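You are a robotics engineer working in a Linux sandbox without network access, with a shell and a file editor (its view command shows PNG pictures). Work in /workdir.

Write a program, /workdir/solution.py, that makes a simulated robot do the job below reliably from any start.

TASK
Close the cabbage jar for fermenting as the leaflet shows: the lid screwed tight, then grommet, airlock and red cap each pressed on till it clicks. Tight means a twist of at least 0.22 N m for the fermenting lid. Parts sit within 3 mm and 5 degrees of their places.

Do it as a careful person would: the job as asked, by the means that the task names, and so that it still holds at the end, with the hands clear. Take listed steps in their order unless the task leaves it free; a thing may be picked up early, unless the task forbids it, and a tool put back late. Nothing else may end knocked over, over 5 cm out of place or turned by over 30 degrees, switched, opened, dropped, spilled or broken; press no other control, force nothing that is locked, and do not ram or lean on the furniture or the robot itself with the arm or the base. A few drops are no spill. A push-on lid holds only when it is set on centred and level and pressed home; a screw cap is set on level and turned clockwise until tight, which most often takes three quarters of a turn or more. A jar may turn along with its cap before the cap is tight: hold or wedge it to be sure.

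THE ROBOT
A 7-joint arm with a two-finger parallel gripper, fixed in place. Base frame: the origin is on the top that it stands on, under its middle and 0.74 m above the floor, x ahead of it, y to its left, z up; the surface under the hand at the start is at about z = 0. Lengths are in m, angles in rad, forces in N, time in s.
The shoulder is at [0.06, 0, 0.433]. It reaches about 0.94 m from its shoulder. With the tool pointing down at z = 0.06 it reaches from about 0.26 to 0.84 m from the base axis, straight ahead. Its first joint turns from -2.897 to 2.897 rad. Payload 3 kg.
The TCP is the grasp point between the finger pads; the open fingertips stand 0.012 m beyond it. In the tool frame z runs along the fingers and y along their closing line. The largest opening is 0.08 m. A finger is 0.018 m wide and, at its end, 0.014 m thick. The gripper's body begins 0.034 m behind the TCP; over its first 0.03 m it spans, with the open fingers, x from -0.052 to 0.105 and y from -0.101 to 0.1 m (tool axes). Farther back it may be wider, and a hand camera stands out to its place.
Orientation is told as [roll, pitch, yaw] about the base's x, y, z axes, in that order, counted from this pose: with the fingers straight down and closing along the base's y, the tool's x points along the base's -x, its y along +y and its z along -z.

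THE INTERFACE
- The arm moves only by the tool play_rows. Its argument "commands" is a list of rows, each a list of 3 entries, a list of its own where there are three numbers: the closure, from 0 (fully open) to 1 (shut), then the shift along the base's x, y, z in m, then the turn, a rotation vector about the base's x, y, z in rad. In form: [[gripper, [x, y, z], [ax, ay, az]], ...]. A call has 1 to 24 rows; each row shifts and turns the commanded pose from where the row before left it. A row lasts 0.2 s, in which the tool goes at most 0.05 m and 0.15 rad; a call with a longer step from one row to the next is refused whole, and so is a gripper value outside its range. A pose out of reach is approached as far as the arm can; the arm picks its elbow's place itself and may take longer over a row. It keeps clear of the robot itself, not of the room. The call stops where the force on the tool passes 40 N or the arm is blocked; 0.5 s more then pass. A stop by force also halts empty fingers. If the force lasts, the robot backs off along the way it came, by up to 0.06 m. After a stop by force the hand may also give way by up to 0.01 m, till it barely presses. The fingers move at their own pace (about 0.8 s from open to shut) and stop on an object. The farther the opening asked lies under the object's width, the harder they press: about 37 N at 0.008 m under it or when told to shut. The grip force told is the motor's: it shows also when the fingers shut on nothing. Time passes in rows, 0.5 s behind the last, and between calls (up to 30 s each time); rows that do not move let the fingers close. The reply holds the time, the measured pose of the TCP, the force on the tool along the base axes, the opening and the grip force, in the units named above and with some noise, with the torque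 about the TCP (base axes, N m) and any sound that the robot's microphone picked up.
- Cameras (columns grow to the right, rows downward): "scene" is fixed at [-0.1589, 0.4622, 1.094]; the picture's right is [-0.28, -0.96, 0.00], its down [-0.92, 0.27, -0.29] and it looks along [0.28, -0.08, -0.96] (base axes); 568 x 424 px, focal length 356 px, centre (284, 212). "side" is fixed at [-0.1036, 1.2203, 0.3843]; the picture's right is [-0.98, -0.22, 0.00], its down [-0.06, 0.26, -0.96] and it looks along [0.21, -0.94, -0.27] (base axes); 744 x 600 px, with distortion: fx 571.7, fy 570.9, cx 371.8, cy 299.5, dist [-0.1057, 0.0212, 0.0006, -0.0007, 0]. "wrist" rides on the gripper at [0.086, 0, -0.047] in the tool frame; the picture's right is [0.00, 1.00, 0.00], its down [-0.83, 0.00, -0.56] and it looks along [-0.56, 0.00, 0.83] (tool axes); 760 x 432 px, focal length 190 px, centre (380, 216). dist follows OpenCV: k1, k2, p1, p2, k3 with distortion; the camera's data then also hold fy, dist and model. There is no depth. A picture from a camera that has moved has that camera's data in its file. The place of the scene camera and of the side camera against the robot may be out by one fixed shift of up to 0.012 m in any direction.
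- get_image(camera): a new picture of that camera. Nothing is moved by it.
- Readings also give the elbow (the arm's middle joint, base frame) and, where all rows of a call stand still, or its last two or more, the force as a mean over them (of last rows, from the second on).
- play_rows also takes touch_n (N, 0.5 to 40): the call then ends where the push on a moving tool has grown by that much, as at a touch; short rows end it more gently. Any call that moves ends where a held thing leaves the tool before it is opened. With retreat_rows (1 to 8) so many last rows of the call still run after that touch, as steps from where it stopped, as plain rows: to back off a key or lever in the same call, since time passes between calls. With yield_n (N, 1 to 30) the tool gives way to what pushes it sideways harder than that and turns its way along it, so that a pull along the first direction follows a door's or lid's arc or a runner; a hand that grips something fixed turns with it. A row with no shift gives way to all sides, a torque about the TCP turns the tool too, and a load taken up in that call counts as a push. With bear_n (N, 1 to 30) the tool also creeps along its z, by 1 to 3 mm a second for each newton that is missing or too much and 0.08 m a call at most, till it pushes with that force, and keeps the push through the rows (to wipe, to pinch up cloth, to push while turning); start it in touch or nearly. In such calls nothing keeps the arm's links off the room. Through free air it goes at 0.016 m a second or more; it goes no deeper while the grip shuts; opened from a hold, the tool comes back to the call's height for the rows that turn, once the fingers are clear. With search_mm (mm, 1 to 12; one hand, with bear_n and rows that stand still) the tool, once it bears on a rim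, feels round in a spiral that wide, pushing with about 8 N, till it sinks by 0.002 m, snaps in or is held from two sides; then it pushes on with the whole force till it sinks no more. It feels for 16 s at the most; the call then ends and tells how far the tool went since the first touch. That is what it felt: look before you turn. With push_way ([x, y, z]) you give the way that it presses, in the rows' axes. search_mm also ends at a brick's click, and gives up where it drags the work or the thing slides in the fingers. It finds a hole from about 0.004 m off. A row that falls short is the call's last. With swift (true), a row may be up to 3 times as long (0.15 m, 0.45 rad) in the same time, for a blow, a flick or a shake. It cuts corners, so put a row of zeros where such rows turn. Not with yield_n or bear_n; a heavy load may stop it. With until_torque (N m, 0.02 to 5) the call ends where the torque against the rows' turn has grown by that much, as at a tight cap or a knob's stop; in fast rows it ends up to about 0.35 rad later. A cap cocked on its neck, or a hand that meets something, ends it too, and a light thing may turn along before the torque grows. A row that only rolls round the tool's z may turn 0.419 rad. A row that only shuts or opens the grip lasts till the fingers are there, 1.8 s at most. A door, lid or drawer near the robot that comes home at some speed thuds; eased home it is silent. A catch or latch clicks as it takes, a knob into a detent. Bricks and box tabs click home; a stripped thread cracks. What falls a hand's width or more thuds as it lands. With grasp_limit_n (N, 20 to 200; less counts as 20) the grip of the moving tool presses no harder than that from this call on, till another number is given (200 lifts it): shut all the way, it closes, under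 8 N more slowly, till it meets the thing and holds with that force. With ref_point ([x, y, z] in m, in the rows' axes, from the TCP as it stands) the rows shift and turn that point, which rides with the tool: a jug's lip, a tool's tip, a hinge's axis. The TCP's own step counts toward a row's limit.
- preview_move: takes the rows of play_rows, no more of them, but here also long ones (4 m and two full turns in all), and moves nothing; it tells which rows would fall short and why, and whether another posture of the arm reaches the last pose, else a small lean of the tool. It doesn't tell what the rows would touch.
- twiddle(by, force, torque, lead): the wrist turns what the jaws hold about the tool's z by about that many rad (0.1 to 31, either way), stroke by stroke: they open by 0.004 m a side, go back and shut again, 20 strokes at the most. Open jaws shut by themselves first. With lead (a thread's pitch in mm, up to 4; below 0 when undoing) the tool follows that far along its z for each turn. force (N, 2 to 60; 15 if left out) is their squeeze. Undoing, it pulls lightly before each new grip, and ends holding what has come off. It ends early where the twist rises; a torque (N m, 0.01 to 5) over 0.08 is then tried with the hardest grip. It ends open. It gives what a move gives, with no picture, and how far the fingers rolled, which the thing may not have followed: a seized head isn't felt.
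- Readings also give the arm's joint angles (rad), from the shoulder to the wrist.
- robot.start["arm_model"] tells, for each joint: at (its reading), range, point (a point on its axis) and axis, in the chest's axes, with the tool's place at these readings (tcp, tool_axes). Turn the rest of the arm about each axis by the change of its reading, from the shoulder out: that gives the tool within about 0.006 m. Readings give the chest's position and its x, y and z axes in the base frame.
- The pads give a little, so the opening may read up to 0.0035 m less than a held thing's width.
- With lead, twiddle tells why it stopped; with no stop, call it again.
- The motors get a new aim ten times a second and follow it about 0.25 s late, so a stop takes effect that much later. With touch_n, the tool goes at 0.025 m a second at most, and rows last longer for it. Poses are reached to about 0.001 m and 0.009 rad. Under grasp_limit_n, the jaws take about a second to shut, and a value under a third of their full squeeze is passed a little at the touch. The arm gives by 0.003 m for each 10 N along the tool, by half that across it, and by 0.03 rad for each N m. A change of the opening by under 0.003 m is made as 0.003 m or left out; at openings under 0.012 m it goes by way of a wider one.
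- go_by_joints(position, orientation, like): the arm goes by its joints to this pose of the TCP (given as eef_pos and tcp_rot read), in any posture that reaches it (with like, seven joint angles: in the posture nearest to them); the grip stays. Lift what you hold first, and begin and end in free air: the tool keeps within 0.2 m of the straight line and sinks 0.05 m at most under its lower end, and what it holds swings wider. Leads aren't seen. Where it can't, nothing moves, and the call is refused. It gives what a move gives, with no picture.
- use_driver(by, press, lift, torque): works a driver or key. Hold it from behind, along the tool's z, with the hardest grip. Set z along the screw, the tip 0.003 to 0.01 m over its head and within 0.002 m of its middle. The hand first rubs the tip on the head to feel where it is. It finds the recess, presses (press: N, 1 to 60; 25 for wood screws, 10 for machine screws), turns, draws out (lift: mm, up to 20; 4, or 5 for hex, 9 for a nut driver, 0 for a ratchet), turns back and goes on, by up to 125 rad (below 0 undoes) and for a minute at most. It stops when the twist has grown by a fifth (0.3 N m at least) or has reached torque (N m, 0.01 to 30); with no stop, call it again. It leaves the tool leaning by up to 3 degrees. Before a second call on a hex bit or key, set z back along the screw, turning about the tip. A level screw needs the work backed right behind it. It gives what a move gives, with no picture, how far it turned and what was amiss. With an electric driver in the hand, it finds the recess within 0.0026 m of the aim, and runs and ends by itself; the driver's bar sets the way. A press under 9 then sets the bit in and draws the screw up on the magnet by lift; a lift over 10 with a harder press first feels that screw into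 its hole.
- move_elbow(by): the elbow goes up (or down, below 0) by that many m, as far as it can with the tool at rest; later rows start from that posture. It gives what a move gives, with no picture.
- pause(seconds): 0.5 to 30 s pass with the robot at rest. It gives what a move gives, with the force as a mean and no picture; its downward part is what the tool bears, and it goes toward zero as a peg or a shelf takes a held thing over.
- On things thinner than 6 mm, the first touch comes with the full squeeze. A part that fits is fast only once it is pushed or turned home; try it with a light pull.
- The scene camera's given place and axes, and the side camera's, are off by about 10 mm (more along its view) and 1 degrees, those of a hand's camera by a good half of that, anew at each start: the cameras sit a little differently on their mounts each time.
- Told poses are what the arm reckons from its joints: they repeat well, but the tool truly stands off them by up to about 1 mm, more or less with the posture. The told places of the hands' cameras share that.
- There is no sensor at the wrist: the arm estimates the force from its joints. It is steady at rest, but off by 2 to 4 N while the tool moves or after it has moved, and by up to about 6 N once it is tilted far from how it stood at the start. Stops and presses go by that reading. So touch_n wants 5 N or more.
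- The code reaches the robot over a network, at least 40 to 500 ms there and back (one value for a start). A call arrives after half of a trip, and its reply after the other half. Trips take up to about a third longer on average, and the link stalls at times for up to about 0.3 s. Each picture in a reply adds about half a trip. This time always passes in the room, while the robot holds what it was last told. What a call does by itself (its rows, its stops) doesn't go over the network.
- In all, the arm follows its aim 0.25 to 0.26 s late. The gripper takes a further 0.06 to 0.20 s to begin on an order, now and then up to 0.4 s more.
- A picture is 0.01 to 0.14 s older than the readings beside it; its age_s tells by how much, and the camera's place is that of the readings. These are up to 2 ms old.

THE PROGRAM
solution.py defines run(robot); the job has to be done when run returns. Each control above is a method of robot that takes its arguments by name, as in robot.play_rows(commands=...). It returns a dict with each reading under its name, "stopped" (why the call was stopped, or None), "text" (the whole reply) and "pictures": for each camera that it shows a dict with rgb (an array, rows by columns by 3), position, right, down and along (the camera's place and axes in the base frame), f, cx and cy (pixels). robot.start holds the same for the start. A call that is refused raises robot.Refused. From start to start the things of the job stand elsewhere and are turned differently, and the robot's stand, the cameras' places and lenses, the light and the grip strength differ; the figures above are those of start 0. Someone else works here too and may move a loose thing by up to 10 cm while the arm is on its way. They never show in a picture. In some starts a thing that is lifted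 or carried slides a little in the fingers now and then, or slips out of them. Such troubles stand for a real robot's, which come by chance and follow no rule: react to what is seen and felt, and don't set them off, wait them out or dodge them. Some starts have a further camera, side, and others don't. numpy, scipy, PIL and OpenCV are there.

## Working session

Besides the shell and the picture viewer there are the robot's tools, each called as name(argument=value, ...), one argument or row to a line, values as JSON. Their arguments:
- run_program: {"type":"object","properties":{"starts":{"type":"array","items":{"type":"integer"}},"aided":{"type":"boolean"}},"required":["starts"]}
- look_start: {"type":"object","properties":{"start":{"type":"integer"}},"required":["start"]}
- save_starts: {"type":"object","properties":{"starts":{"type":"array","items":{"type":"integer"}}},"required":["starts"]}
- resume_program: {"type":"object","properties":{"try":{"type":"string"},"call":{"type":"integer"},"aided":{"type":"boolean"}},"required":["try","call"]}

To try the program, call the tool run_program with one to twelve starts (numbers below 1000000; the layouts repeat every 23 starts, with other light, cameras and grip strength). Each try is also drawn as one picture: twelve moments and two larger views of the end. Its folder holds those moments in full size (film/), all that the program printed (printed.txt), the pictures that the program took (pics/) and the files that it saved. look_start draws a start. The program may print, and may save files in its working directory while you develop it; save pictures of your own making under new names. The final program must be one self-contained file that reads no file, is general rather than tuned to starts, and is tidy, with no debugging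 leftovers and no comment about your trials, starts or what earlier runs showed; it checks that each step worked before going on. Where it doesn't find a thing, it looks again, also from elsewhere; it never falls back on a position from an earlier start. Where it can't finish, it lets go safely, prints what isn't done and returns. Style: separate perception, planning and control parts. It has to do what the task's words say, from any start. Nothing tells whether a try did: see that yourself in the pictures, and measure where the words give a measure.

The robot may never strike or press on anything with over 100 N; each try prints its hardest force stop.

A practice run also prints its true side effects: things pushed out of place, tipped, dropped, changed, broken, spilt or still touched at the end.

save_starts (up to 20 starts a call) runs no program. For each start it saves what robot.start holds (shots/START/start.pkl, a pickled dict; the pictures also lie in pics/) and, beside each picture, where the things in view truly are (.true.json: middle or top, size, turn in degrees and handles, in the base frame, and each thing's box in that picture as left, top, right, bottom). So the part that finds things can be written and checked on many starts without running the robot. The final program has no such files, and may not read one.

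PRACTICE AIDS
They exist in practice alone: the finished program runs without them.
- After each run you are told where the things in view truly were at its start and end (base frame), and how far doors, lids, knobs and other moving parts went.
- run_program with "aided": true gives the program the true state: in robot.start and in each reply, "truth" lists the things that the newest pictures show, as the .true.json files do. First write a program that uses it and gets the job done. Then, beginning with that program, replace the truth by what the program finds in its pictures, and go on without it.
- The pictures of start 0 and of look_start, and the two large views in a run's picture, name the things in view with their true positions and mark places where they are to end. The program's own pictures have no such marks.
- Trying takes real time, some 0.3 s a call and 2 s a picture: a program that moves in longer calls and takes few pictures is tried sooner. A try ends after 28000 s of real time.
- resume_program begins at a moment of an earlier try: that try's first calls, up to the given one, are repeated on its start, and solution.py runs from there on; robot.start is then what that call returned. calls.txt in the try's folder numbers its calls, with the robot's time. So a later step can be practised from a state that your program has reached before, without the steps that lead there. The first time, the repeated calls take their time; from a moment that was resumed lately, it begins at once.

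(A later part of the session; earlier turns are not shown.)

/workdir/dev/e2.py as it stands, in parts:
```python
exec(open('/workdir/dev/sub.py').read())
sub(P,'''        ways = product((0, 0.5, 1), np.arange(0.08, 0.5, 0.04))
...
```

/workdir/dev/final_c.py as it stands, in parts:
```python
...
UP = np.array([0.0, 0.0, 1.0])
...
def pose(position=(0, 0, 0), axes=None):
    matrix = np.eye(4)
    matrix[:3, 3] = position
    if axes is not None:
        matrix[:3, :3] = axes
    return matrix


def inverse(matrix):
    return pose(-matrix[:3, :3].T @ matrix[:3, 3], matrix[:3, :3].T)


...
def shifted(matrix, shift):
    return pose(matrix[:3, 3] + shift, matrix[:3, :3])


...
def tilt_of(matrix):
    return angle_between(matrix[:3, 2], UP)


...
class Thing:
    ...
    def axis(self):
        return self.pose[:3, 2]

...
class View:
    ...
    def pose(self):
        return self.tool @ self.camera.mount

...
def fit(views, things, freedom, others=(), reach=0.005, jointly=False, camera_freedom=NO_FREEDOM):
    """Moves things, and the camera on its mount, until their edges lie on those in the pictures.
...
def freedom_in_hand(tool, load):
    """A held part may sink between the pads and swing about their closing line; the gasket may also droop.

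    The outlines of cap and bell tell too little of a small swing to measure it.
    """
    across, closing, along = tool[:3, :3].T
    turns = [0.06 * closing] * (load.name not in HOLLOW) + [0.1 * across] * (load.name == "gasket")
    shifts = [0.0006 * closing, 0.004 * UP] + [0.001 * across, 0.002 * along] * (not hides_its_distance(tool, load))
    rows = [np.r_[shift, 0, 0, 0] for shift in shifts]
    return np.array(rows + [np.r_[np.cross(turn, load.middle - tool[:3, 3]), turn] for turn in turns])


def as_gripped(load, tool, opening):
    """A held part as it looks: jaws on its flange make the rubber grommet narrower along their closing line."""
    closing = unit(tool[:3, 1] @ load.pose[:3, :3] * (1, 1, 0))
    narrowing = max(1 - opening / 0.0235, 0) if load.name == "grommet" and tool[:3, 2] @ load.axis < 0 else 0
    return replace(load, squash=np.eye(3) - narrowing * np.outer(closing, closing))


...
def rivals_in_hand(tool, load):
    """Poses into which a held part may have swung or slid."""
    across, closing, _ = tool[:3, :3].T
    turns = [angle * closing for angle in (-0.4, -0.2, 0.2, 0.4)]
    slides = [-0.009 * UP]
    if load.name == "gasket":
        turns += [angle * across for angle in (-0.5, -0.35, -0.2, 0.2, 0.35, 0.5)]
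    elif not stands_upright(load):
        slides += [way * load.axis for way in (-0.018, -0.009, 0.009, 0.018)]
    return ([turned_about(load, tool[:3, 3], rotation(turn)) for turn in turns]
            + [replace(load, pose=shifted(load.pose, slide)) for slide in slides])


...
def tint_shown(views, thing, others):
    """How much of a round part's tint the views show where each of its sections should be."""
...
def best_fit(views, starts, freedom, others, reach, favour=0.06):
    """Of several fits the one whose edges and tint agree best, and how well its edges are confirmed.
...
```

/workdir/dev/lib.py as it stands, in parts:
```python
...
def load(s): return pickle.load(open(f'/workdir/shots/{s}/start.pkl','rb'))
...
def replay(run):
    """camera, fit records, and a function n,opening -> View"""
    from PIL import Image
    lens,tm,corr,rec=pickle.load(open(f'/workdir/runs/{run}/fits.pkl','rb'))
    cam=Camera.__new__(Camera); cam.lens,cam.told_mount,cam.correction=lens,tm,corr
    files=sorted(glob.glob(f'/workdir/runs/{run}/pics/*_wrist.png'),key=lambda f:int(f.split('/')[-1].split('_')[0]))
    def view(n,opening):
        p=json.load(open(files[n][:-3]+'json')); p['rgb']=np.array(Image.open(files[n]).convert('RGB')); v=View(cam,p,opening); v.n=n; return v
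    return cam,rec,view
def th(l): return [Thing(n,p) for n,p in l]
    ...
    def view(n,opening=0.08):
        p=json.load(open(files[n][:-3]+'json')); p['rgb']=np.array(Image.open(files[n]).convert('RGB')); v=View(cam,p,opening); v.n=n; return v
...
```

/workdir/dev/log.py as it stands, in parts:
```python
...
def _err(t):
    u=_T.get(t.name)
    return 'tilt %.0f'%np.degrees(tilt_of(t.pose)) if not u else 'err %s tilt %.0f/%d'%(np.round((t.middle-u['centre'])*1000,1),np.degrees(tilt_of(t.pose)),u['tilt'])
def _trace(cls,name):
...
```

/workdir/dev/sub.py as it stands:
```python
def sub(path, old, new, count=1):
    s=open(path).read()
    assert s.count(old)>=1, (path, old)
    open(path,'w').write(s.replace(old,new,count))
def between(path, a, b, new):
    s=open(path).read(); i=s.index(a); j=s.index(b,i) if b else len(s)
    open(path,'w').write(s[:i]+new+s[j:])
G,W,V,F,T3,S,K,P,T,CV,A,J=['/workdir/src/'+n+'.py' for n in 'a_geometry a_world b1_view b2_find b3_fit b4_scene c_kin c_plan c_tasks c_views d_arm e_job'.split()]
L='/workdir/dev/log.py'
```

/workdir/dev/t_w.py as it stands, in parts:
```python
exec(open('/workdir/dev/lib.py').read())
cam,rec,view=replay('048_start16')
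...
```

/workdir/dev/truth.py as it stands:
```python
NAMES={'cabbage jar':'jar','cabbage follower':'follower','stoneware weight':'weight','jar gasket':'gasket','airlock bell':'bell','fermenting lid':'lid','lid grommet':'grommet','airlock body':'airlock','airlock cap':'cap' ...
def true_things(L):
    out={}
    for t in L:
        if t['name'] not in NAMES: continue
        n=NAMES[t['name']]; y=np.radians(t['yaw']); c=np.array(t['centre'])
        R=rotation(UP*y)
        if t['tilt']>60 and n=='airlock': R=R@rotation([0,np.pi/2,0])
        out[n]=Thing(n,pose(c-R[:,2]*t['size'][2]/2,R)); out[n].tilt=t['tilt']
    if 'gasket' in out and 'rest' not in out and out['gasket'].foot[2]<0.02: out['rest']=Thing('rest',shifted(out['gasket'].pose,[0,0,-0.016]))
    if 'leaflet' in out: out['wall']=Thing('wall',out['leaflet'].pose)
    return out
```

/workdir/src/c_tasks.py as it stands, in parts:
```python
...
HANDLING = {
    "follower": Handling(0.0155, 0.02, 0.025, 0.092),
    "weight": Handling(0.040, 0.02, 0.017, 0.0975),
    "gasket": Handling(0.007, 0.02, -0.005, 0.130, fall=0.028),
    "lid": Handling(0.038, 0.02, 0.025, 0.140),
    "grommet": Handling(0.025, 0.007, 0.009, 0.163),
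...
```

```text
The jar is closed.
withdraw t 961.2 [0.4059 0.235  0.2866]
FINAL follower 0.0/0 weight 1.0/0 gasket 1.4/0 lid 0.0/0 grommet 0.0/0 airlock 0.0/0 bell 1.0/0 cap 0.0/0
pics 89 calls 538
                                                                                                                                                                                                                                                                                                                                                                                                                                                                                                                                                                                                                                                                                                                                                                                                                                                                                                                                                                                                                                                                                                                                                                                                                                                                                                                                                                                                                                                                                                                                                                                                                                                                                                                                                                                                                                                                                                                                                                            .

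start 269: the program ran to its end; ended at 997 s after 555 calls; force stops 1, the hardest at 40 N; side effects: none; picture: runs/096_start269/film.png
truly, at the start (base frame, m): cabbage jar middle [0.343, -0.195, 0.075], turned -14.0 degrees; cabbage follower middle [0.261, 0.049, 0.023], turned -170.0 degrees; stoneware weight middle [0.204, 0.201, 0.014], turned 27.0 degrees; jar gasket middle [0.545, 0.02, 0.018], turned -124.0 degrees; airlock bell middle [0.24, -0.548, 0.018], turned 114.0 degrees; fermenting lid middle [0.32, -0.435, 0.019], turned 101.0 degrees; lid grommet middle [0.208, -0.247, 0.009], turned 110.0 degrees; airlock body middle [0.187, -0.56, 0.018], turned 2.0 degrees; airlock cap middle [0.489, -0.538, 0.006], turned -121.0 degrees; airlock block middle [0.184, -0.425, 0.012], turned -93.0 degrees
truly, at the end (base frame, m): cabbage jar middle [0.343, -0.192, 0.075], turned -28.0 degrees; cabbage follower middle [0.343, -0.192, 0.115], turned 151.0 degrees; stoneware weight middle [0.343, -0.193, 0.111], turned 13.0 degrees; jar gasket middle [0.344, -0.192, 0.132], turned 71.0 degrees; airlock bell middle [0.343, -0.192, 0.208], turned 154.0 degrees; fermenting lid middle [0.343, -0.192, 0.153], turned -62.0 degrees; lid grommet middle [0.343, -0.192, 0.171], turned -171.0 degrees; airlock body middle [0.343, -0.192, 0.201], turned -169.0 degrees; airlock cap middle [0.343, -0.192, 0.238], turned 59.0 degrees
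t 942.7 [ 0.3444 -0.1924  0.25  ]
inspect cap t 945.8 [ 0.3438 -0.192   0.277 ]
  pic 78 fit cap 1 conf 0.82 moved [ 1.  -0.1 -0. ] err [0.6 0.6 1. ] tilt 0/0 w 0.0798
press_home cap t 963.6 [ 0.3421 -0.1915  0.3047]
   HEARD snap t 979.6 [0.3425, -0.1916, 0.2571] [-0.9, 1.3, 3.4]
   stop t 979.6 [0.3425, -0.1916, 0.2571] [-0.9, 1.3, 3.4] stopped in row 7: the force on the tool changed by as much as was aske
The jar is closed.
withdraw t 981.8 [ 0.3423 -0.1913  0.2867]
FINAL follower 0.0/0 weight 1.0/0 gasket 1.0/0 lid 0.0/0 grommet 0.0/0 airlock 0.0/0 bell 0.0/0 cap 0.0/0
pics 79 calls 476
                                                                                                                                                                                                                                                                                                                                                                                                                                                                                                                                                                                                                                                                                                                                                                                                                                                                                                                                                                                                                                                                                                                                                                                                                                                                                                                                                                                                                                                                                                                                                                                                                                                                                                                                                                                                                                                                          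                                                                                                  .

start 270: the program ran to its end; ended at 1204 s after 722 calls; force stops 0; side effects: none; picture: runs/096_start270/film.png
truly, at the start (base frame, m): cabbage jar middle [0.429, -0.361, 0.075], turned 61.0 degrees; cabbage follower middle [0.119, -0.214, 0.023], turned 66.0 degrees; stoneware weight middle [0.276, 0.079, 0.014], turned -121.0 degrees; jar gasket middle [0.449, -0.117, 0.018], turned -65.0 degrees; airlock bell middle [0.371, -0.75, 0.018], turned -100.0 degrees; fermenting lid middle [0.365, -0.599, 0.019], turned -85.0 degrees; lid grommet middle [0.217, -0.352, 0.009], turned -7.0 degrees; airlock body middle [0.18, -0.44, 0.018], turned 43.0 degrees; airlock cap middle [0.136, -0.652, 0.006], turned 8.0 degrees; airlock block middle [0.15, -0.487, 0.012], turned -59.0 degrees
truly, at the end (base frame, m): cabbage jar middle [0.428, -0.361, 0.075], turned 58.0 degrees; cabbage follower middle [0.428, -0.361, 0.115], turned 89.0 degrees; stoneware weight middle [0.428, -0.361, 0.111], turned -72.0 degrees; jar gasket middle [0.429, -0.361, 0.132], turned -75.0 degrees; airlock bell middle [0.429, -0.362, 0.208], turned 37.0 degrees; fermenting lid middle [0.428, -0.361, 0.153], turned -148.0 degrees; lid grommet middle [0.428, -0.361, 0.171], turned -166.0 degrees; airlock body middle [0.428, -0.361, 0.201], turned 40.0 degrees; airlock cap middle [0.428, -0.361, 0.237], turned 33.0 degrees; gasket rest middle [0.449, -0.117, 0.008], turned -65.0 degrees
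.3 -0.3] tilt 1/0 w 0.0801
press_home cap t 1169.3 [ 0.4273 -0.3605  0.3047]
   stop t 1180.9 [0.428, -0.3605, 0.2562] [-0.9, 0.6, 1.8] stopped in row 8: the force on the tool changed by as much as was aske
   HEARD snap t 1190.2 [0.4274, -0.3604, 0.2549] [-0.1, 0.8, 9.1]
   press 0.0(-1,-0,2) 0.0(-1,-0,3) 0.1(-0,-1,5) 0.1(-0,+1,4) 0.2(-2,+0,7) 0.3(-2,-1,9) 1.3(-1,+0,9) 1.2(-1,+0,6) -0.1(+0,-0,0) catches 3
The jar is closed.
withdraw t 1195.0 [ 0.4274 -0.3602  0.2864]
FINAL follower 0.0/0 weight 0.0/0 gasket 1.0/0 lid 0.0/0 grommet 0.0/0 airlock 0.0/0 bell 1.4/0 cap 0.0/0
pics 107 calls 615
                                                                                                                                                                                                                                                                                                                                                                                                                                                                                                                                                                                                                                                                                                                                                                                                                                                                                                                                                                                                                                                                                                                                                                                                                                                                                                                                                                                                                                                                                                                                                                                                                                                                                                                                                                                                                                                                          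                                                                                                  .

start 271: the program ran to its end; ended at 978 s after 557 calls; force stops 0; side effects: none; picture: runs/096_start271/film.png
truly, at the start (base frame, m): cabbage jar middle [0.353, -0.09, 0.075], turned 144.0 degrees; cabbage follower middle [0.565, 0.129, 0.023], turned -103.0 degrees; stoneware weight middle [0.473, 0.311, 0.014], turned -81.0 degrees; jar gasket middle [0.691, -0.084, 0.018], turned -166.0 degrees; airlock bell middle [0.028, -0.218, 0.018], turned -110.0 degrees; fermenting lid middle [0.281, -0.303, 0.019], turned 110.0 degrees; lid grommet middle [0.459, -0.227, 0.009], turned 1.0 degrees; airlock body middle [0.326, 0.128, 0.018], turned 148.0 degrees; airlock cap middle [0.067, -0.322, 0.006], turned -3.0 degrees; sauerkraut leaflet middle [0.399, -0.51, 0.133], turned -130.0 degrees; airlock block middle [0.177, -0.191, 0.012], turned -135.0 degrees; gasket rest middle [0.691, -0.084, 0.008], turned -166.0 degrees
truly, at the end (base frame, m): cabbage jar middle [0.352, -0.088, 0.075], turned 139.0 degrees; cabbage follower middle [0.353, -0.088, 0.115], turned -139.0 degrees; stoneware weight middle [0.352, -0.088, 0.111], turned -146.0 degrees; jar gasket middle [0.353, -0.088, 0.132], turned 73.0 degrees; airlock bell middle [0.352, -0.089, 0.208], turned -31.0 degrees; fermenting lid middle [0.352, -0.088, 0.153], turned -45.0 degrees; lid grommet middle [0.352, -0.088, 0.171], turned -177.0 degrees; airlock body middle [0.352, -0.088, 0.201], turned -25.0 degrees; airlock cap middle [0.352, -0.088, 0.239], turned 67.0 degrees; airlock block middle [0.177, -0.191, 0.012], turned -135.0 degrees
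.8 [ 0.3528 -0.0888  0.2522]
inspect cap t 931.9 [ 0.3528 -0.0883  0.2796]
  pic 80 fit cap 1 conf 0.82 moved [ 0.8  0.8 -1.5] err [-0.1  0.2 -1.5] tilt 2/0 w 0.0801
press_home cap t 949.2 [ 0.3513 -0.0886  0.3049]
   HEARD snap t 965.2 [0.3512, -0.0882, 0.2565] [-0.5, -0.5, 1.9]
   stop t 965.2 [0.3512, -0.0882, 0.2565] [-0.5, -0.5, 1.9] stopped in row 7: the force on the tool changed by as much as was aske
The jar is closed.
withdraw t 967.2 [ 0.3503 -0.089   0.2863]
FINAL follower 1.0/0 weight 0.0/0 gasket 1.0/0 lid 0.0/0 grommet 0.0/0 airlock 0.0/0 bell 1.0/0 cap 0.0/0
pics 81 calls 476
                                                                                                                                                                                                                                                                                                                                                                                                                                                                                                                                                                                                                                                                                                                                                                                                                                                                                                                                                                                                                                                                                                                                                                                                                                                                                                                                                                                                                                                                                                                                                                                                                                                                                                                                                                                                                                                                          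                                                                                                  .
```

```bash
cd /workdir && R=$(ls runs | tail -1 | cut -c1-3); grep -E '^[a-z]+: |FINAL|Stopped|bell aside' runs/${R}_*/printed.txt | sed 's/runs.//;s/.printed.txt//'
```

```text
096_start260:  pic 63 bell aside [-1.8 -0.7] true [-1.  0.] tilt 0
096_start260:  pic 64 bell aside [-0.8 -0.5] true [0. 0.] tilt 0
096_start260:FINAL follower 1.0/0 weight 1.0/0 gasket 1.0/0 lid 0.0/0 grommet 0.0/0 airlock 0.0/0 bell 0.0/0 cap 0.0/0
096_start261:  pic 63 bell aside [ 0.7 -0.2] true [1. 0.] tilt 0
096_start261:FINAL follower 1.4/0 weight 1.0/0 gasket 0.0/0 lid 0.0/0 grommet 0.0/0 airlock 0.0/0 bell 1.0/0 cap 0.0/0
096_start262:  pic 63 bell aside [-0.4  1. ] true [1. 1.] tilt 0
096_start262:FINAL follower 1.0/0 weight 0.0/0 gasket 1.4/0 lid 0.0/0 grommet 0.0/0 airlock 0.0/0 bell 1.4/0 cap 1.0/0
096_start263:  pic 72 bell aside [-1.5 -0.1] true [-1.  0.] tilt 0
096_start263:FINAL follower 0.0/0 weight 1.4/0 gasket 1.4/0 lid 0.0/0 grommet 0.0/0 airlock 0.0/0 bell 1.0/0 cap 0.0/0
096_start264:  pic 63 bell aside [2.5 1.3] true [1. 1.] tilt 0
096_start264:  pic 64 bell aside [-0.1  1. ] true [-1.  1.] tilt 0
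096_start264:FINAL follower 0.0/0 weight 0.0/0 gasket 1.0/0 lid 0.0/0 grommet 0.0/0 airlock 0.0/0 bell 1.4/0 cap 0.0/0
096_start265:  pic 72 bell aside [0.7 0. ] true [0. 0.] tilt 0
096_start265:FINAL follower 0.0/0 weight 0.0/0 gasket 0.0/0 lid 0.0/0 grommet 0.0/0 airlock 0.0/0 bell 0.0/0 cap 0.0/0
096_start266:  pic 54 bell aside [-2.  -0.6] true [-1.  0.] tilt 0
096_start266:  pic 55 bell aside [-0.6 -0.1] true [0. 0.] tilt 0
096_start266:FINAL follower 0.0/0 weight 1.0/0 gasket 2.0/0 lid 0.0/0 grommet 0.0/0 airlock 0.0/0 bell 0.0/0 cap 0.0/0
096_start267:airlock: it caught on an edge
096_start267:airlock: it met something above the jar
096_start267:  pic 80 bell aside [-1.1  0.2] true [-1.  0.] tilt 0
096_start267:FINAL follower 0.0/0 weight 0.0/0 gasket 1.0/0 lid 0.0/0 grommet 0.0/0 airlock 0.0/0 bell 1.0/0 cap 0.0/0
096_start268:grommet: it has slipped out of the fingers
096_start268:  pic 82 bell aside [-0.  -0.8] true [0. 0.] tilt 0
096_start268:FINAL follower 0.0/0 weight 1.0/0 gasket 1.4/0 lid 0.0/0 grommet 0.0/0 airlock 0.0/0 bell 1.0/0 cap 0.0/0
096_start269:  pic 72 bell aside [-1.1 -0.2] true [-1.  0.] tilt 0
096_start269:FINAL follower 0.0/0 weight 1.0/0 gasket 1.0/0 lid 0.0/0 grommet 0.0/0 airlock 0.0/0 bell 0.0/0 cap 0.0/0
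096_start270:bell: it has slipped out of the fingers
096_start270:  pic 100 bell aside [ 0. -1.] true [ 1. -1.] tilt 0
096_start270:FINAL follower 0.0/0 weight 0.0/0 gasket 1.0/0 lid 0.0/0 grommet 0.0/0 airlock 0.0/0 bell 1.4/0 cap 0.0/0
096_start271:follower: it has slipped out of the fingers
096_start271:grommet: it does not sit right
096_start271:  pic 74 bell aside [-1.2  0.4] true [ 0. -1.] tilt 0
096_start271:FINAL follower 1.0/0 weight 0.0/0 gasket 1.0/0 lid 0.0/0 grommet 0.0/0 airlock 0.0/0 bell 1.0/0 cap 0.0/0
```

```bash
cd /workdir && grep -n -B8 -A10 -v -E 'xxxx' runs/096_start269/printed.txt | grep -n -B10 -A10 -E 'stop t.*(limit|passed|40|over)' | cut -c1-200 | head -60; echo; grep -n -A40 'take airlock' runs/096_start267/printed.txt | cut -c1-170 | head -60; echo;  grep -n -A32 'take grommet' runs/096_start271/printed.txt | cut -c1-170 | head -40
```

```text
87-87:  pic 56 stack lid conf [0.43] moved [0.2 3.2 0. ] err [ 0.5  0.3 -0.4] tilt 0/0
88-88:  pic 57 fit grommet 1 conf 0.61 moved [-0.7  0.5  1.1] err [ 0.5 -0.1  0.6] tilt 0/0 w 0.0239
89-89:  pic 57 stack lid conf [0.52] moved [-0.2  0.3  0. ] err [ 0.3  0.7 -0.4] tilt 0/0
90-90:   stop t 691.6 [0.3451, -0.1925, 0.1863] [0.3, 1.4, 3.2] stopped in row 8: the force on the tool changed by as much as was aske
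91-91:let_go t 691.6 [ 0.3451 -0.1925  0.1863]
92-92:inspect grommet t 695.0 [ 0.3448 -0.1921  0.2159]
93-93:  pic 59 fit grommet 1 conf 0.74 moved [-0.4  0.1  1.1] err [-0.1 -0.2  1. ] tilt 1/0 w 0.0799
94-94:press_home grommet t 705.2 [ 0.3434 -0.1918  0.2404]
95-95:   stop t 721.9 [0.3432, -0.1921, 0.1938] [0.1, 1.4, 3.0] stopped in row 8: the force on the tool changed by as much as was aske
96-96:   HEARD snap t 727.3 [0.3424, -0.1916, 0.1926] [0.0, 1.2, 2.3]
97:97:   stop t 727.3 [0.3424, -0.1916, 0.1926] [0.0, 1.2, 2.3] stopped in row 3: the force on the tool passed its limit at 40 N (the 
98-98:   press 0.0(-1,+1,3) 0.1(+1,+0,5) 0.3(-1,+0,9) 1.2(-2,+1,8) catches 1
99-99:take airlock t 729.3 [ 0.3425 -0.1918  0.223 ]
100-100:  pic 60 fit airlock 2 conf 0.72 moved [-0.1  2.9  0. ] err [ 0.4  1.  -0.2] tilt 90/90 w 0.0565
101-101:  pic 61 fit airlock 1 conf 0.65 moved [-0.1  1.1  0. ] err [ 0.3  2.2 -0.2] tilt 90/90 w 0.0345
102-102:set_on_jar airlock t 749.4 [ 0.1888 -0.5855  0.0896]
103-103:  pic 62 fit airlock 1 conf 0.72 moved [ 0.2 -0.1  0.8] err [ 0.6  0.3 -2.3] tilt 2/1 w 0.0345
104-104:  pic 62 stack lid+grommet conf [nan nan] moved [0. 0. 0.] err [ 0.3  0.7 -0.4] tilt 0/0
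105-105:  pic 63 fit airlock 1 conf 0.75 moved [0.3 0.1 0.1] err [-0.2  1.  -2. ] tilt 0/2 w 0.0345
106-106:  pic 63 stack lid+grommet conf [nan nan] moved [0. 0. 0.] err [ 0.3  0.7 -0.4] tilt 0/0
107-107:   stop t 774.3 [0.3438, -0.1927, 0.2272] [-2.3, 1.3, 2.7] stopped in row 9: the force on the tool changed by as much as was aske

78:take airlock t 479.8 [ 0.5274 -0.0399  0.2239]
79-  pic 42 fit airlock 2 conf 0.73 moved [0.5 0.  0. ] err [ 0.6  0.7 -0.2] tilt 90/90 w 0.0483
80-  pic 43 fit airlock 1 conf 0.84 moved [-0.2  0.1  0. ] err [ 0.4  0.8 -0.2] tilt 90/90 w 0.0354
81-set_down t 500.5 [0.279  0.0729 0.0942]
82-  pic 44 fit airlock 1 conf 0.74 moved [ 0.   0.5 -0.3] err [-0.2  0.5  0.3] tilt 90/90 w 0.0354
83-let_go t 512.9 [0.4662 0.245  0.0239]
84-find_again airlock t 517.5 [0.4664 0.2449 0.0934]
85-  pic 47 fallen airlock (array([0.458, 0.243, 0.018]), 'err [-0.   0.6 -0.2] tilt 90/90')
86-  pic 50 fallen airlock (array([0.458, 0.243, 0.018]), 'err [-0.1  0.8 -0.2] tilt 90/90')
87:take airlock t 544.3 [0.4584 0.2424 0.086 ]
88-  pic 51 fit airlock 2 conf 0.74 moved [0.8 0.5 0. ] err [ 0.7  1.3 -0.2] tilt 90/90 w 0.0559
89-  pic 52 fit airlock 1 conf 0.61 moved [0.  0.8 0. ] err [ 0.7  1.1 -0.2] tilt 90/90 w 0.0343
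90-set_on_jar airlock t 565.3 [0.4381 0.2256 0.0891]
91-  pic 53 fit airlock 1 conf 0.27 moved [-1.1  0.5  0.3] err [13.5 -1.  -5.9] tilt 1/0 w 0.0340
92-  pic 53 fit airlock 7 conf 0.60 moved [-9.1  1.5  8.1] err [5.5 0.  1.9] tilt 16/0 w 0.0340
93-  pic 53 stack lid+grommet conf [nan nan] moved [0. 0. 0.] err [-0.   0.7 -0.4] tilt 0/0
94-  pic 54 fit airlock 1 conf 0.64 moved [ 0.3 -0.2  0.3] err [ 5.1 -0.6  4.5] tilt 0/15 w 0.0340
95-  pic 54 stack lid+grommet conf [0.54 0.53] moved [-0.5  0.5  0. ] err [-0.6  1.2 -0.4] tilt 0/0
96-  pic 55 fit airlock 1 conf 0.61 moved [0.5 0.  4.4] err [ 5.3 -0.4  8.6] tilt 1/15 w 0.0340
97-  pic 55 stack lid+grommet conf [0.57  nan] moved [-1.6 -1.5  0. ] err [-2.1 -0.3 -0.4] tilt 0/0
98-   stop t 581.7 [0.5308, -0.0426, 0.242] [-4.7, 5.1, 6.4] stopped in row 3: the force on the tool changed by as much as was aske
99-   bear {'bear_n': 7, 'push_way': [0, 0, -1]} [0.5307, -0.0426, 0.242] [-4.9, 5.2, 6.6]
100-   stop t 588.1 [0.5293, -0.042, 0.2317] [-3.6, 4.1, 4.5] stopped in row 5: it sank and bears again, or is held from two sides; 
101-   bear {'bear_n': 7, 'push_way': [0, 0, -1], 'search_mm': 4} [0.5293, -0.042, 0.2317] [-3.6, 4.1, 4.5]
102-airlock: it caught on an edge
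103-recover airlock t 588.1 [ 0.5293 -0.042   0.2317]
104-  pic 57 stack lid+grommet conf [0.69 0.69] moved [2.1 0.7 0. ] err [-0.   0.3 -0.4] tilt 0/0
105-set_on_jar airlock t 600.3 [ 0.5258 -0.0411  0.3013]
106-  pic 58 fit airlock 1 conf 0.71 moved [ 1.2 -0.1  7.5] err [ 7.  -0.3 16.5] tilt 1/16 w 0.0340
107-  pic 58 stack lid+grommet conf [0.42 0.44] moved [-0.   0.5  0. ] err [-0.1  0.8 -0.4] tilt 0/0
108-   stop t 609.0 [0.5315, -0.0416, 0.2422] [-4.8, 4.2, 6.3] stopped in row 5: the force on the tool changed by as much as was aske
109-airlock: it met something above the jar
110-recover airlock t 609.0 [ 0.5315 -0.0416  0.2422]
111-set_down t 611.8 [ 0.5308 -0.0412  0.2917]
112-  pic 59 fit airlock 1 conf 0.60 moved [-2.  -1.  -1.2] err [11.5  9.4  6.5] tilt 88/104 w 0.0340
113-   stop t 629.6 [0.4664, 0.2467, 0.0365] [-1.4, 0.9, 1.4] stopped in row 20: the force on the tool changed by as much as was ask
114-let_go t 629.6 [0.4664 0.2467 0.0365]
115-  pic 61 stack lid+grommet conf [0.66 0.7 ] moved [-0.  -0.3  0. ] err [-0.1  0.5 -0.4] tilt 0/0
116-find_again airlock t 650.6 [ 0.528  -0.0403  0.3009]
117-  pic 64 fallen airlock (array([0.444, 0.234, 0.018]), 'err [ 0.  -0.1 -0.2] tilt 90/90')
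118-  pic 67 fallen airlock (array([0.444, 0.234, 0.018]), 'err [-0.   0.2 -0.2] tilt 90/90')
119:take airlock t 677.9 [0.4444 0.2337 0.0859]
120-  pic 68 fit airlock 2 conf 0.79 moved [-0.9 -1.4  0. ] err [-0.9 -1.2 -0.2] tilt 90/90 w 0.0559
121-  pic 69 fit airlock 1 conf 0.71 moved [-0.9 -0.5  0. ] err [-0.8 -1.7 -0.3] tilt 90/90 w 0.0354
122-set_on_jar airlock t 704.1 [0.4624 0.2498 0.0905]
123-  pic 70 fit airlock 1 conf 0.80 moved [0.5 0.5 1.1] err [ 0.1  0.7 -0.6] tilt 3/1 w 0.0351
124-  pic 70 stack lid+grommet conf [nan nan] moved [0. 0. 0.] err [-0.1  0.5 -0.4] tilt 0/0
125-  pic 71 fit airlock 1 conf 0.81 moved [-0.1 -0.1 -0.3] err [ 0.3  0.3 -1.1] tilt 0/3 w 0.0351
126-  pic 71 stack lid+grommet conf [nan nan] moved [0. 0. 0.] err [-0.1  0.5 -0.4] tilt 0/0
127-   stop t 723.9 [0.5308, -0.0405, 0.2428] [-4.9, 6.5, 2.7] stopped in row 7: the force on the tool changed by as much as was aske
128-   bear {'bear_n': 7, 'push_way': [0, 0, -1]} [0.5305, -0.0402, 0.2406] [-3.5, 7.3, 4.3]
129-   bear {'bear_n': 7, 'push_way': [0, 0, -1], 'search_mm': 4} [0.5358, -0.0412, 0.2255] [-11.3, 12.2, 10.9]
130-let_go t 745.7 [ 0.5358 -0.0412  0.2255]
131-inspect airlock t 749.7 [ 0.5376 -0.0433  0.2623]
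132-  pic 73 fit airlock 1 conf 0.75 moved [-0.1 -0.5  1.3] err [-0.2  0.   1.3] tilt 0/0 w 0.0794
133-press_home airlock t 762.6 [ 0.5274 -0.0404  0.3007]
134-   stop t 777.0 [0.5284, -0.0403, 0.2538] [-0.6, 0.2, 0.3] stopped in row 11: the force on the tool changed by as much as was ask
135-   HEARD snap t 789.9 [0.5281, -0.0402, 0.2527] [-0.6, 0.9, 14.6]
136-   press 0.0(-1,+0,0) 0.0(-1,+0,2) 0.1(-0,-0,4) 0.1(-0,-0,4) 0.1(-1,-0,6) 0.2(-1,+0,8) 0.2(-2,-1,11) 0.2(-1,+0,11) 0.3(-2,+1,13) 0.4(-1,+0,15) 1.1(-1,+1,15) 1.0(+1,+1
137-take bell t 794.0 [ 0.5285 -0.0402  0.2839]

76:take grommet t 515.6 [ 0.3518 -0.0883  0.2005]
77-  pic 46 fit grommet 1 conf 0.73 moved [ 0.9 -1.5  0. ] err [-0.1 -0.4 -0.1] tilt 0/0 w 0.0444
78-  pic 47 fit grommet 1 conf 0.64 moved [ 1.  -0.6  0. ] err [ 0.8 -1.  -0.2] tilt 0/0 w 0.0189
79-set_on_jar grommet t 541.1 [ 0.46   -0.2275  0.0937]
80-  pic 48 fit grommet 1 conf 0.50 moved [-0.7  0.5 -0.2] err [-0.1  0.1 -0.6] tilt 1/0 w 0.0189
81-  pic 48 fit grommet 7 conf 0.58 moved [ 5.2 -1.9 -1.5] err [ 5.8 -2.3 -1.9] tilt 25/0 w 0.0189
82-  pic 48 stack lid conf [0.56] moved [-0.9  1.   0. ] err [-0.5 -0.3 -0.4] tilt 0/0
83-  pic 49 stack lid conf [0.5] moved [-0.4 -0.1  0. ] err [-0.8 -0.4 -0.4] tilt 0/0
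84-  pic 50 stack lid conf [0.47] moved [0.2 0.1 0. ] err [-0.6 -0.3 -0.4] tilt 0/0
85-   stop t 563.3 [0.3552, -0.0895, 0.1922] [0.5, -2.3, 2.8] stopped in row 4: the force on the tool changed by as much as was aske
86-   bear {'bear_n': 7, 'push_way': [0, 0, -1]} [0.355, -0.0896, 0.1921] [2.0, -1.5, 5.3]
87-   stop t 573.8 [0.3548, -0.0887, 0.1913] [1.5, -1.4, 4.2] stopped in row 5: it sank and bears again, or is held from two sides; 
88-   bear {'bear_n': 7, 'push_way': [0, 0, -1], 'search_mm': 4} [0.3548, -0.0887, 0.1913] [1.5, -1.4, 4.2]
89-let_go t 573.8 [ 0.3548 -0.0887  0.1913]
90-inspect grommet t 577.1 [ 0.3548 -0.0886  0.2213]
91-  pic 52 fit grommet 1 conf 0.41 moved [1.2 1.7 0.4] err [ 1.6  1.4 -6.7] tilt 2/41 w 0.0801
92-  pic 52 fit grommet 9 conf 0.54 moved [-1.3 -1.5  3.4] err [ 0.4 -0.1 -3.2] tilt 17/41 w 0.0801
93-grommet: it does not sit right
94-recover grommet t 594.4 [ 0.4034 -0.1017  0.2407]
95-  pic 54 stack lid conf [0.43] moved [0.2 0.5 0. ] err [-0.4  0.1 -0.4] tilt 0/0
96-  pic 54 fit grommet 1 conf 0.42 moved [1.  0.9 0.8] err [ 1.6  1.  -6.3] tilt 2/41 w 0.0801
97-  pic 54 fit grommet 9 conf 0.54 moved [-1.7 -0.6  3.2] err [-0.2  0.5 -3.1] tilt 22/41 w 0.0801
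98:take grommet t 609.9 [ 0.4038 -0.1013  0.2403]
99-  pic 55 fit grommet 1 conf 0.59 moved [-0.9  0.7 -0.2] err [-1.   1.1 -3.2] tilt 21/41 w 0.0451
100-  pic 56 fit grommet 1 conf 0.41 moved [0.3 0.2 0. ] err [-0.8  1.4 -3.2] tilt 21/40 w 0.0227
101-set_on_jar grommet t 635.3 [ 0.3557 -0.0885  0.2587]
102-  pic 57 fit grommet 1 conf 0.41 moved [ 0.8 -0.4 -1. ] err [ 0.3 -0.1 -3.8] tilt 3/20 w 0.0227
103-  pic 57 fit grommet 7 conf 0.63 moved [-2.6  0.7  4.5] err [-3.1  1.   1.7] tilt 19/20 w 0.0227
104-  pic 57 stack lid conf [0.48] moved [-0.8  0.4  0. ] err [-1.3  0.5 -0.4] tilt 0/0
105-  pic 58 fit grommet 1 conf 0.65 moved [-0.9  0.1 -0.1] err [ 1.3 -0.5  0. ] tilt 0/1 w 0.0227
106-  pic 58 stack lid conf [0.52] moved [ 0.9 -1.1  0. ] err [-0.3 -0.6 -0.4] tilt 0/0
107-  pic 59 fit grommet 1 conf 0.66 moved [-0.3 -0.1 -0. ] err [ 1.5 -0.5 -0.3] tilt 0/1 w 0.0227
108-  pic 59 stack lid conf [0.53] moved [ 0.  -0.1  0. ] err [-0.3 -0.6 -0.4] tilt 0/0
109-   stop t 661.4 [0.3532, -0.0886, 0.1845] [-0.3, 1.1, 3.0] stopped in row 5: the force on the tool changed by as much as was aske
110-let_go t 661.4 [ 0.3532 -0.0886  0.1845]
111-inspect grommet t 664.7 [ 0.3523 -0.0887  0.2149]
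112-  pic 61 fit grommet 1 conf 0.63 moved [ 0.   0.6 -0.8] err [-0.2  0.  -0.9] tilt 1/0 w 0.0801
113-press_home grommet t 681.7 [ 0.4037 -0.1017  0.2408]
114-   stop t 693.0 [0.3524, -0.0894, 0.1933] [-1.9, 0.9, 3.0] stopped in row 7: the force on the tool changed by as much as was aske
115-   HEARD snap t 696.5 [0.3522, -0.0893, 0.1922] [-4.7, 1.9, 15.9]
```

```bash
cd /workdir && cat > /tmp/r5.py <<'E'
exec(open('/workdir/dev/lib.py').read())
import os
out=[]
for run in sorted(os.listdir('runs')):
    if int(run[:3])<56 or not os.path.exists(f'runs/{run}/fits.pkl'): continue
    try: cam,rec,view=replay(run)
    except Exception: continue
    seen=set()
    for r in rec:
        n=r['things'][0][0]
        if r['jointly'] or n not in HANDLING or len(r['views'])!=1 or r['views'][0][1]>HANDLING[n].width+0.002 or n not in r['truth'] or r['truth'][n]['centre'][2]<0.06 or r['reach']!=0.006: continue
        k=r['views'][0][0]
        if k in seen: continue
        seen.add(k)
        if not r['conf'][0]<0.56: continue
        try: v=view(*r['views'][0])
        except Exception: continue
        tool=v.pose@inverse(cam.mount); t=as_gripped(th(r['things'])[0],tool,v.opening); O=th(r['others'])
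        if np.linalg.norm(t.middle-tool[:3,3])>0.09: continue
        R=tool[:3,:3]; fr=freedom_in_hand(tool,t)
        f,c=best_fit([v],[t],fr,O,0.006)
        if c>=0.5: continue
        starts=[t]+rivals_in_hand(tool,t)+[replace(t,pose=shifted(t.pose,R[:,2]*s)) for s in (0.007,0.014)]
        rows=[]
        for s in starts:
            (g,),(c,)=fit([v],[s],fr,O,0.006); c=float(np.nan_to_num(c))
            rows.append((c,tint_shown([v],g,O),np.linalg.norm(g.middle-r['truth'][n]['centre'])*1000,abs(np.degrees(tilt_of(g.pose))-r['truth'][n]['tilt'])))
        out.append((run,k,n,np.array(rows)))
pickle.dump(out,open('/tmp/r5.pkl','wb')); print(len(out))
E
time python3 /tmp/r5.py
cat > /tmp/r6.py <<'E'
import pickle,numpy as np
out=pickle.load(open('/tmp/r5.pkl','rb'))
def pick(rows,favour,extra):
    r=rows if extra else rows[:-2]; s=r[:,0]+r[:,1]; s[0]+=favour; return int(s.argmax())
for run,k,n,rows in out:
    a,b=pick(rows,0.06,0),pick(rows,0.06,1)
    if a or b or rows[0,2]>3:
        f=lambda i:'%d: c%.2f t%.2f e%.1f a%.0f'%(i,*rows[i])
        print(run,k,n,'|',f(0),'|',f(a) if a else '-','|',f(b) if b!=a else '-')
E
python3 /tmp/r6.py
```

```text
89
056_start1 55 grommet | 0: c0.42 t0.89 e5.0 a1 | - | -
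056_start15 55 grommet | 0: c0.45 t0.94 e3.3 a0 | - | -
057_start18 54 grommet | 0: c0.29 t0.89 e3.9 a7 | 3: c0.56 t0.87 e7.5 a1 | -
057_start2 71 grommet | 0: c0.50 t0.85 e1.0 a9 | 3: c0.56 t0.90 e0.6 a3 | -
057_start4 14 follower | 0: c0.43 t0.94 e1.9 a0 | 3: c0.52 t0.93 e1.2 a1 | -
057_start4 70 airlock | 0: c0.26 t0.51 e17.1 a25 | 2: c0.29 t0.72 e19.3 a19 | -
058_start46 60 airlock | 0: c0.50 t0.89 e4.1 a3 | 7: c0.60 t0.89 e2.2 a2 | -
058_start56 35 gasket | 0: c0.21 t0.60 e14.6 a10 | - | -
058_start56 36 gasket | 0: c0.45 t0.17 e4.9 a10 | 7: c0.35 t0.40 e17.2 a7 | -
058_start58 20 weight | 0: c0.42 t0.67 e1.2 a0 | 2: c0.49 t0.66 e0.6 a3 | -
060_start67 14 follower | 0: c0.42 t0.92 e0.7 a0 | 3: c0.49 t0.91 e0.6 a1 | -
060_start89 60 airlock | 0: c0.50 t0.97 e3.4 a1 | - | -
062_start78 39 gasket | 0: c0.17 t0.21 e24.0 a16 | 6: c0.77 t0.67 e1.9 a0 | -
080_start202 10 bell | 0: c0.46 t0.94 e3.8 a23 | 4: c0.71 t0.97 e3.0 a0 | -
080_start202 13 bell | 0: c0.31 t0.84 e12.2 a50 | 3: c0.42 t0.90 e6.6 a38 | 7: c0.40 t0.99 e12.3 a50
080_start202 14 bell | 0: c0.40 t0.88 e5.2 a39 | 4: c0.42 t0.98 e6.3 a16 | -
080_start202 15 bell | 0: c0.41 t0.99 e6.9 a16 | 4: c0.57 t0.99 e12.8 a7 | -
081_start216 34 gasket | 0: c0.23 t0.15 e6.9 a5 | 7: c0.44 t0.48 e3.8 a2 | 13: c0.34 t0.69 e2.6 a4
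081_start216 35 gasket | 0: c0.28 t0.32 e7.7 a6 | 8: c0.31 t0.44 e3.7 a5 | -
081_start216 36 gasket | 0: c0.35 t0.43 e4.3 a4 | 11: c0.56 t0.39 e2.1 a0 | -
087_start224 23 follower | 0: c0.46 t0.98 e0.8 a0 | 3: c0.55 t0.98 e0.6 a1 | -
087_start227 14 follower | 0: c0.41 t0.92 e1.3 a0 | 3: c0.49 t0.92 e0.8 a2 | 7: c0.50 t0.92 e0.9 a1
087_start233 24 follower | 0: c0.45 t0.92 e2.7 a0 | 3: c0.51 t0.92 e2.9 a1 | -
087_start234 53 airlock | 0: c0.11 t1.00 e12.7 a2 | 1: c0.20 t1.00 e23.6 a21 | -
092_start254 14 follower | 0: c0.42 t0.95 e1.8 a0 | 3: c0.53 t0.95 e2.1 a1 | -
092_start257 53 airlock | 0: c0.31 t0.99 e8.1 a0 | 7: c0.69 t0.99 e3.3 a0 | -
092_start258 26 gasket | 0: c0.31 t0.33 e3.6 a2 | 11: c0.67 t0.50 e1.3 a0 | -
092_start259 67 cap | 0: c0.35 t0.99 e4.0 a0 | - | -
096_start267 53 airlock | 0: c0.27 t0.59 e14.7 a1 | 3: c0.60 t0.93 e5.9 a16 | 7: c0.86 t0.95 e3.1 a2
096_start268 41 lid | 0: c0.32 t0.84 e8.7 a2 | 5: c0.64 t0.74 e0.5 a0 | -
096_start271 37 gasket | 0: c0.43 t0.65 e1.2 a0 | - | 12: c0.74 t0.65 e0.6 a0
096_start271 48 grommet | 0: c0.50 t0.90 e0.7 a1 | 3: c0.57 t0.97 e5.3 a14 | -
096_start271 56 grommet | 0: c0.41 t0.95 e3.6 a21 | 4: c0.52 t0.96 e4.3 a0 | -
096_start271 57 grommet | 0: c0.42 t0.98 e3.8 a17 | 4: c0.63 t0.97 e3.7 a1 | -
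real	1m11.601s
user	1m9.790s
sys	0m1.711s
```

```bash
cd /workdir && cat > /tmp/r7.py <<'E'
exec(open('/workdir/dev/lib.py').read())
out=pickle.load(open('/tmp/r5.pkl','rb'))
for run,k,n,rows in out:
    if rows[0,2]<4.5 or n in('gasket',): continue
    cam,rec,view=replay(run); r=[r for r in rec if r['views'][0][0]==k and r['things'][0][0]==n][0]
    v=view(*r['views'][0]); tool=v.pose@inverse(cam.mount); R=tool[:3,:3]; t=th(r['things'])[0]
    print(run,k,n,'slide in tool axes',np.round((r['truth'][n]['centre']-t.middle)@R*1000,1),'axis',(t.axis@R).round(2),'up',(UP@R).round(2),'tilt %.0f'%np.degrees(tilt_of(t.pose)),r['truth'][n]['tilt'],'mid',((t.middle-tool[:3,3])@R*1000).round())
E
python3 /tmp/r7.py
```

```text
056_start1 55 grommet slide in tool axes [ 0.1 -2.4  1.9] axis [0.42 0.   0.91] up [ 0.81  0.   -0.59] tilt 101 101 mid [ 3.  2. 14.]
057_start4 70 airlock slide in tool axes [  9.6 -11.    9.1] axis [-0.61 -0.5  -0.61] up [-0.61 -0.5  -0.62] tilt 0 29 mid [16. 13. 22.]
080_start202 13 bell slide in tool axes [10.8  0.8  5.8] axis [ 0.92 -0.   -0.38] up [ 0.93 -0.   -0.38] tilt 0 50 mid [-17.  -2.  16.]
080_start202 14 bell slide in tool axes [ 5.1 -0.3  2. ] axis [ 0.83 -0.   -0.56] up [ 0.83  0.   -0.55] tilt 0 39 mid [-12.  -1.  20.]
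080_start202 15 bell slide in tool axes [-6.9  0.7  4.3] axis [ 0.55 -0.   -0.84] up [ 0.55 -0.   -0.83] tilt 0 16 mid [ 0. -1. 18.]
087_start234 53 airlock slide in tool axes [6.9 6.4 6.7] axis [-0.71  0.   -0.71] up [ 0.71 -0.   -0.7 ] tilt 90 90 mid [17. -1. 24.]
092_start257 53 airlock slide in tool axes [ 6.6 -1.8  6.1] axis [-0.7  -0.08 -0.71] up [ 0.7   0.08 -0.71] tilt 90 90 mid [18.  3. 26.]
096_start267 53 airlock slide in tool axes [ 6.1 -1.1 14.7] axis [1.   0.   0.01] up [ 1.   -0.    0.01] tilt 0 0 mid [-27.   1.  -0.]
096_start268 41 lid slide in tool axes [ 1.3 -0.8 10.9] axis [-0. -0. -1.] up [-0.01 -0.   -1.  ] tilt 0 0 mid [-1.  1. 18.]
```

```bash
cd /workdir && python3 - <<'E'
exec(open('/workdir/dev/sub.py').read())
sub(S,'''    across, closing, _ = tool[:3, :3].T
    turns = [angle * closing for angle in (-0.4, -0.2, 0.2, 0.4)]
    slides = [-0.009 * UP]
''','''    across, closing, along = tool[:3, :3].T
    turns = [angle * closing for angle in (-0.4, -0.2, 0.2, 0.4)]
    slides = [-0.009 * UP, 0.008 * along]
''')
E
sed -i 's/for s in (0.007,0.014)\]/for s in (0.0,0.0)]/' /tmp/r5.py; python3 /tmp/r5.py; python3 /tmp/r6.py | grep -E 'airlock|lid|267|271'
```

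```text
89
057_start4 70 airlock | 0: c0.26 t0.51 e17.1 a25 | 2: c0.29 t0.72 e19.3 a19 | -
058_start46 60 airlock | 0: c0.50 t0.89 e4.1 a3 | 8: c0.60 t0.89 e2.2 a2 | -
060_start89 60 airlock | 0: c0.50 t0.97 e3.4 a1 | - | -
087_start234 53 airlock | 0: c0.11 t1.00 e12.7 a2 | 1: c0.20 t1.00 e23.6 a21 | -
092_start257 53 airlock | 0: c0.31 t0.99 e8.1 a0 | 8: c0.69 t0.99 e3.3 a0 | -
096_start267 53 airlock | 0: c0.27 t0.59 e14.7 a1 | 6: c0.65 t0.95 e2.2 a4 | -
096_start268 41 lid | 0: c0.32 t0.84 e8.7 a2 | 6: c0.64 t0.74 e0.5 a0 | -
096_start271 37 gasket | 0: c0.43 t0.65 e1.2 a0 | 12: c0.48 t0.68 e2.5 a1 | -
096_start271 48 grommet | 0: c0.50 t0.90 e0.7 a1 | 3: c0.57 t0.97 e5.3 a14 | -
096_start271 56 grommet | 0: c0.41 t0.95 e3.6 a21 | 4: c0.52 t0.96 e4.3 a0 | -
096_start271 57 grommet | 0: c0.42 t0.98 e3.8 a17 | 4: c0.63 t0.97 e3.7 a1 | -
```

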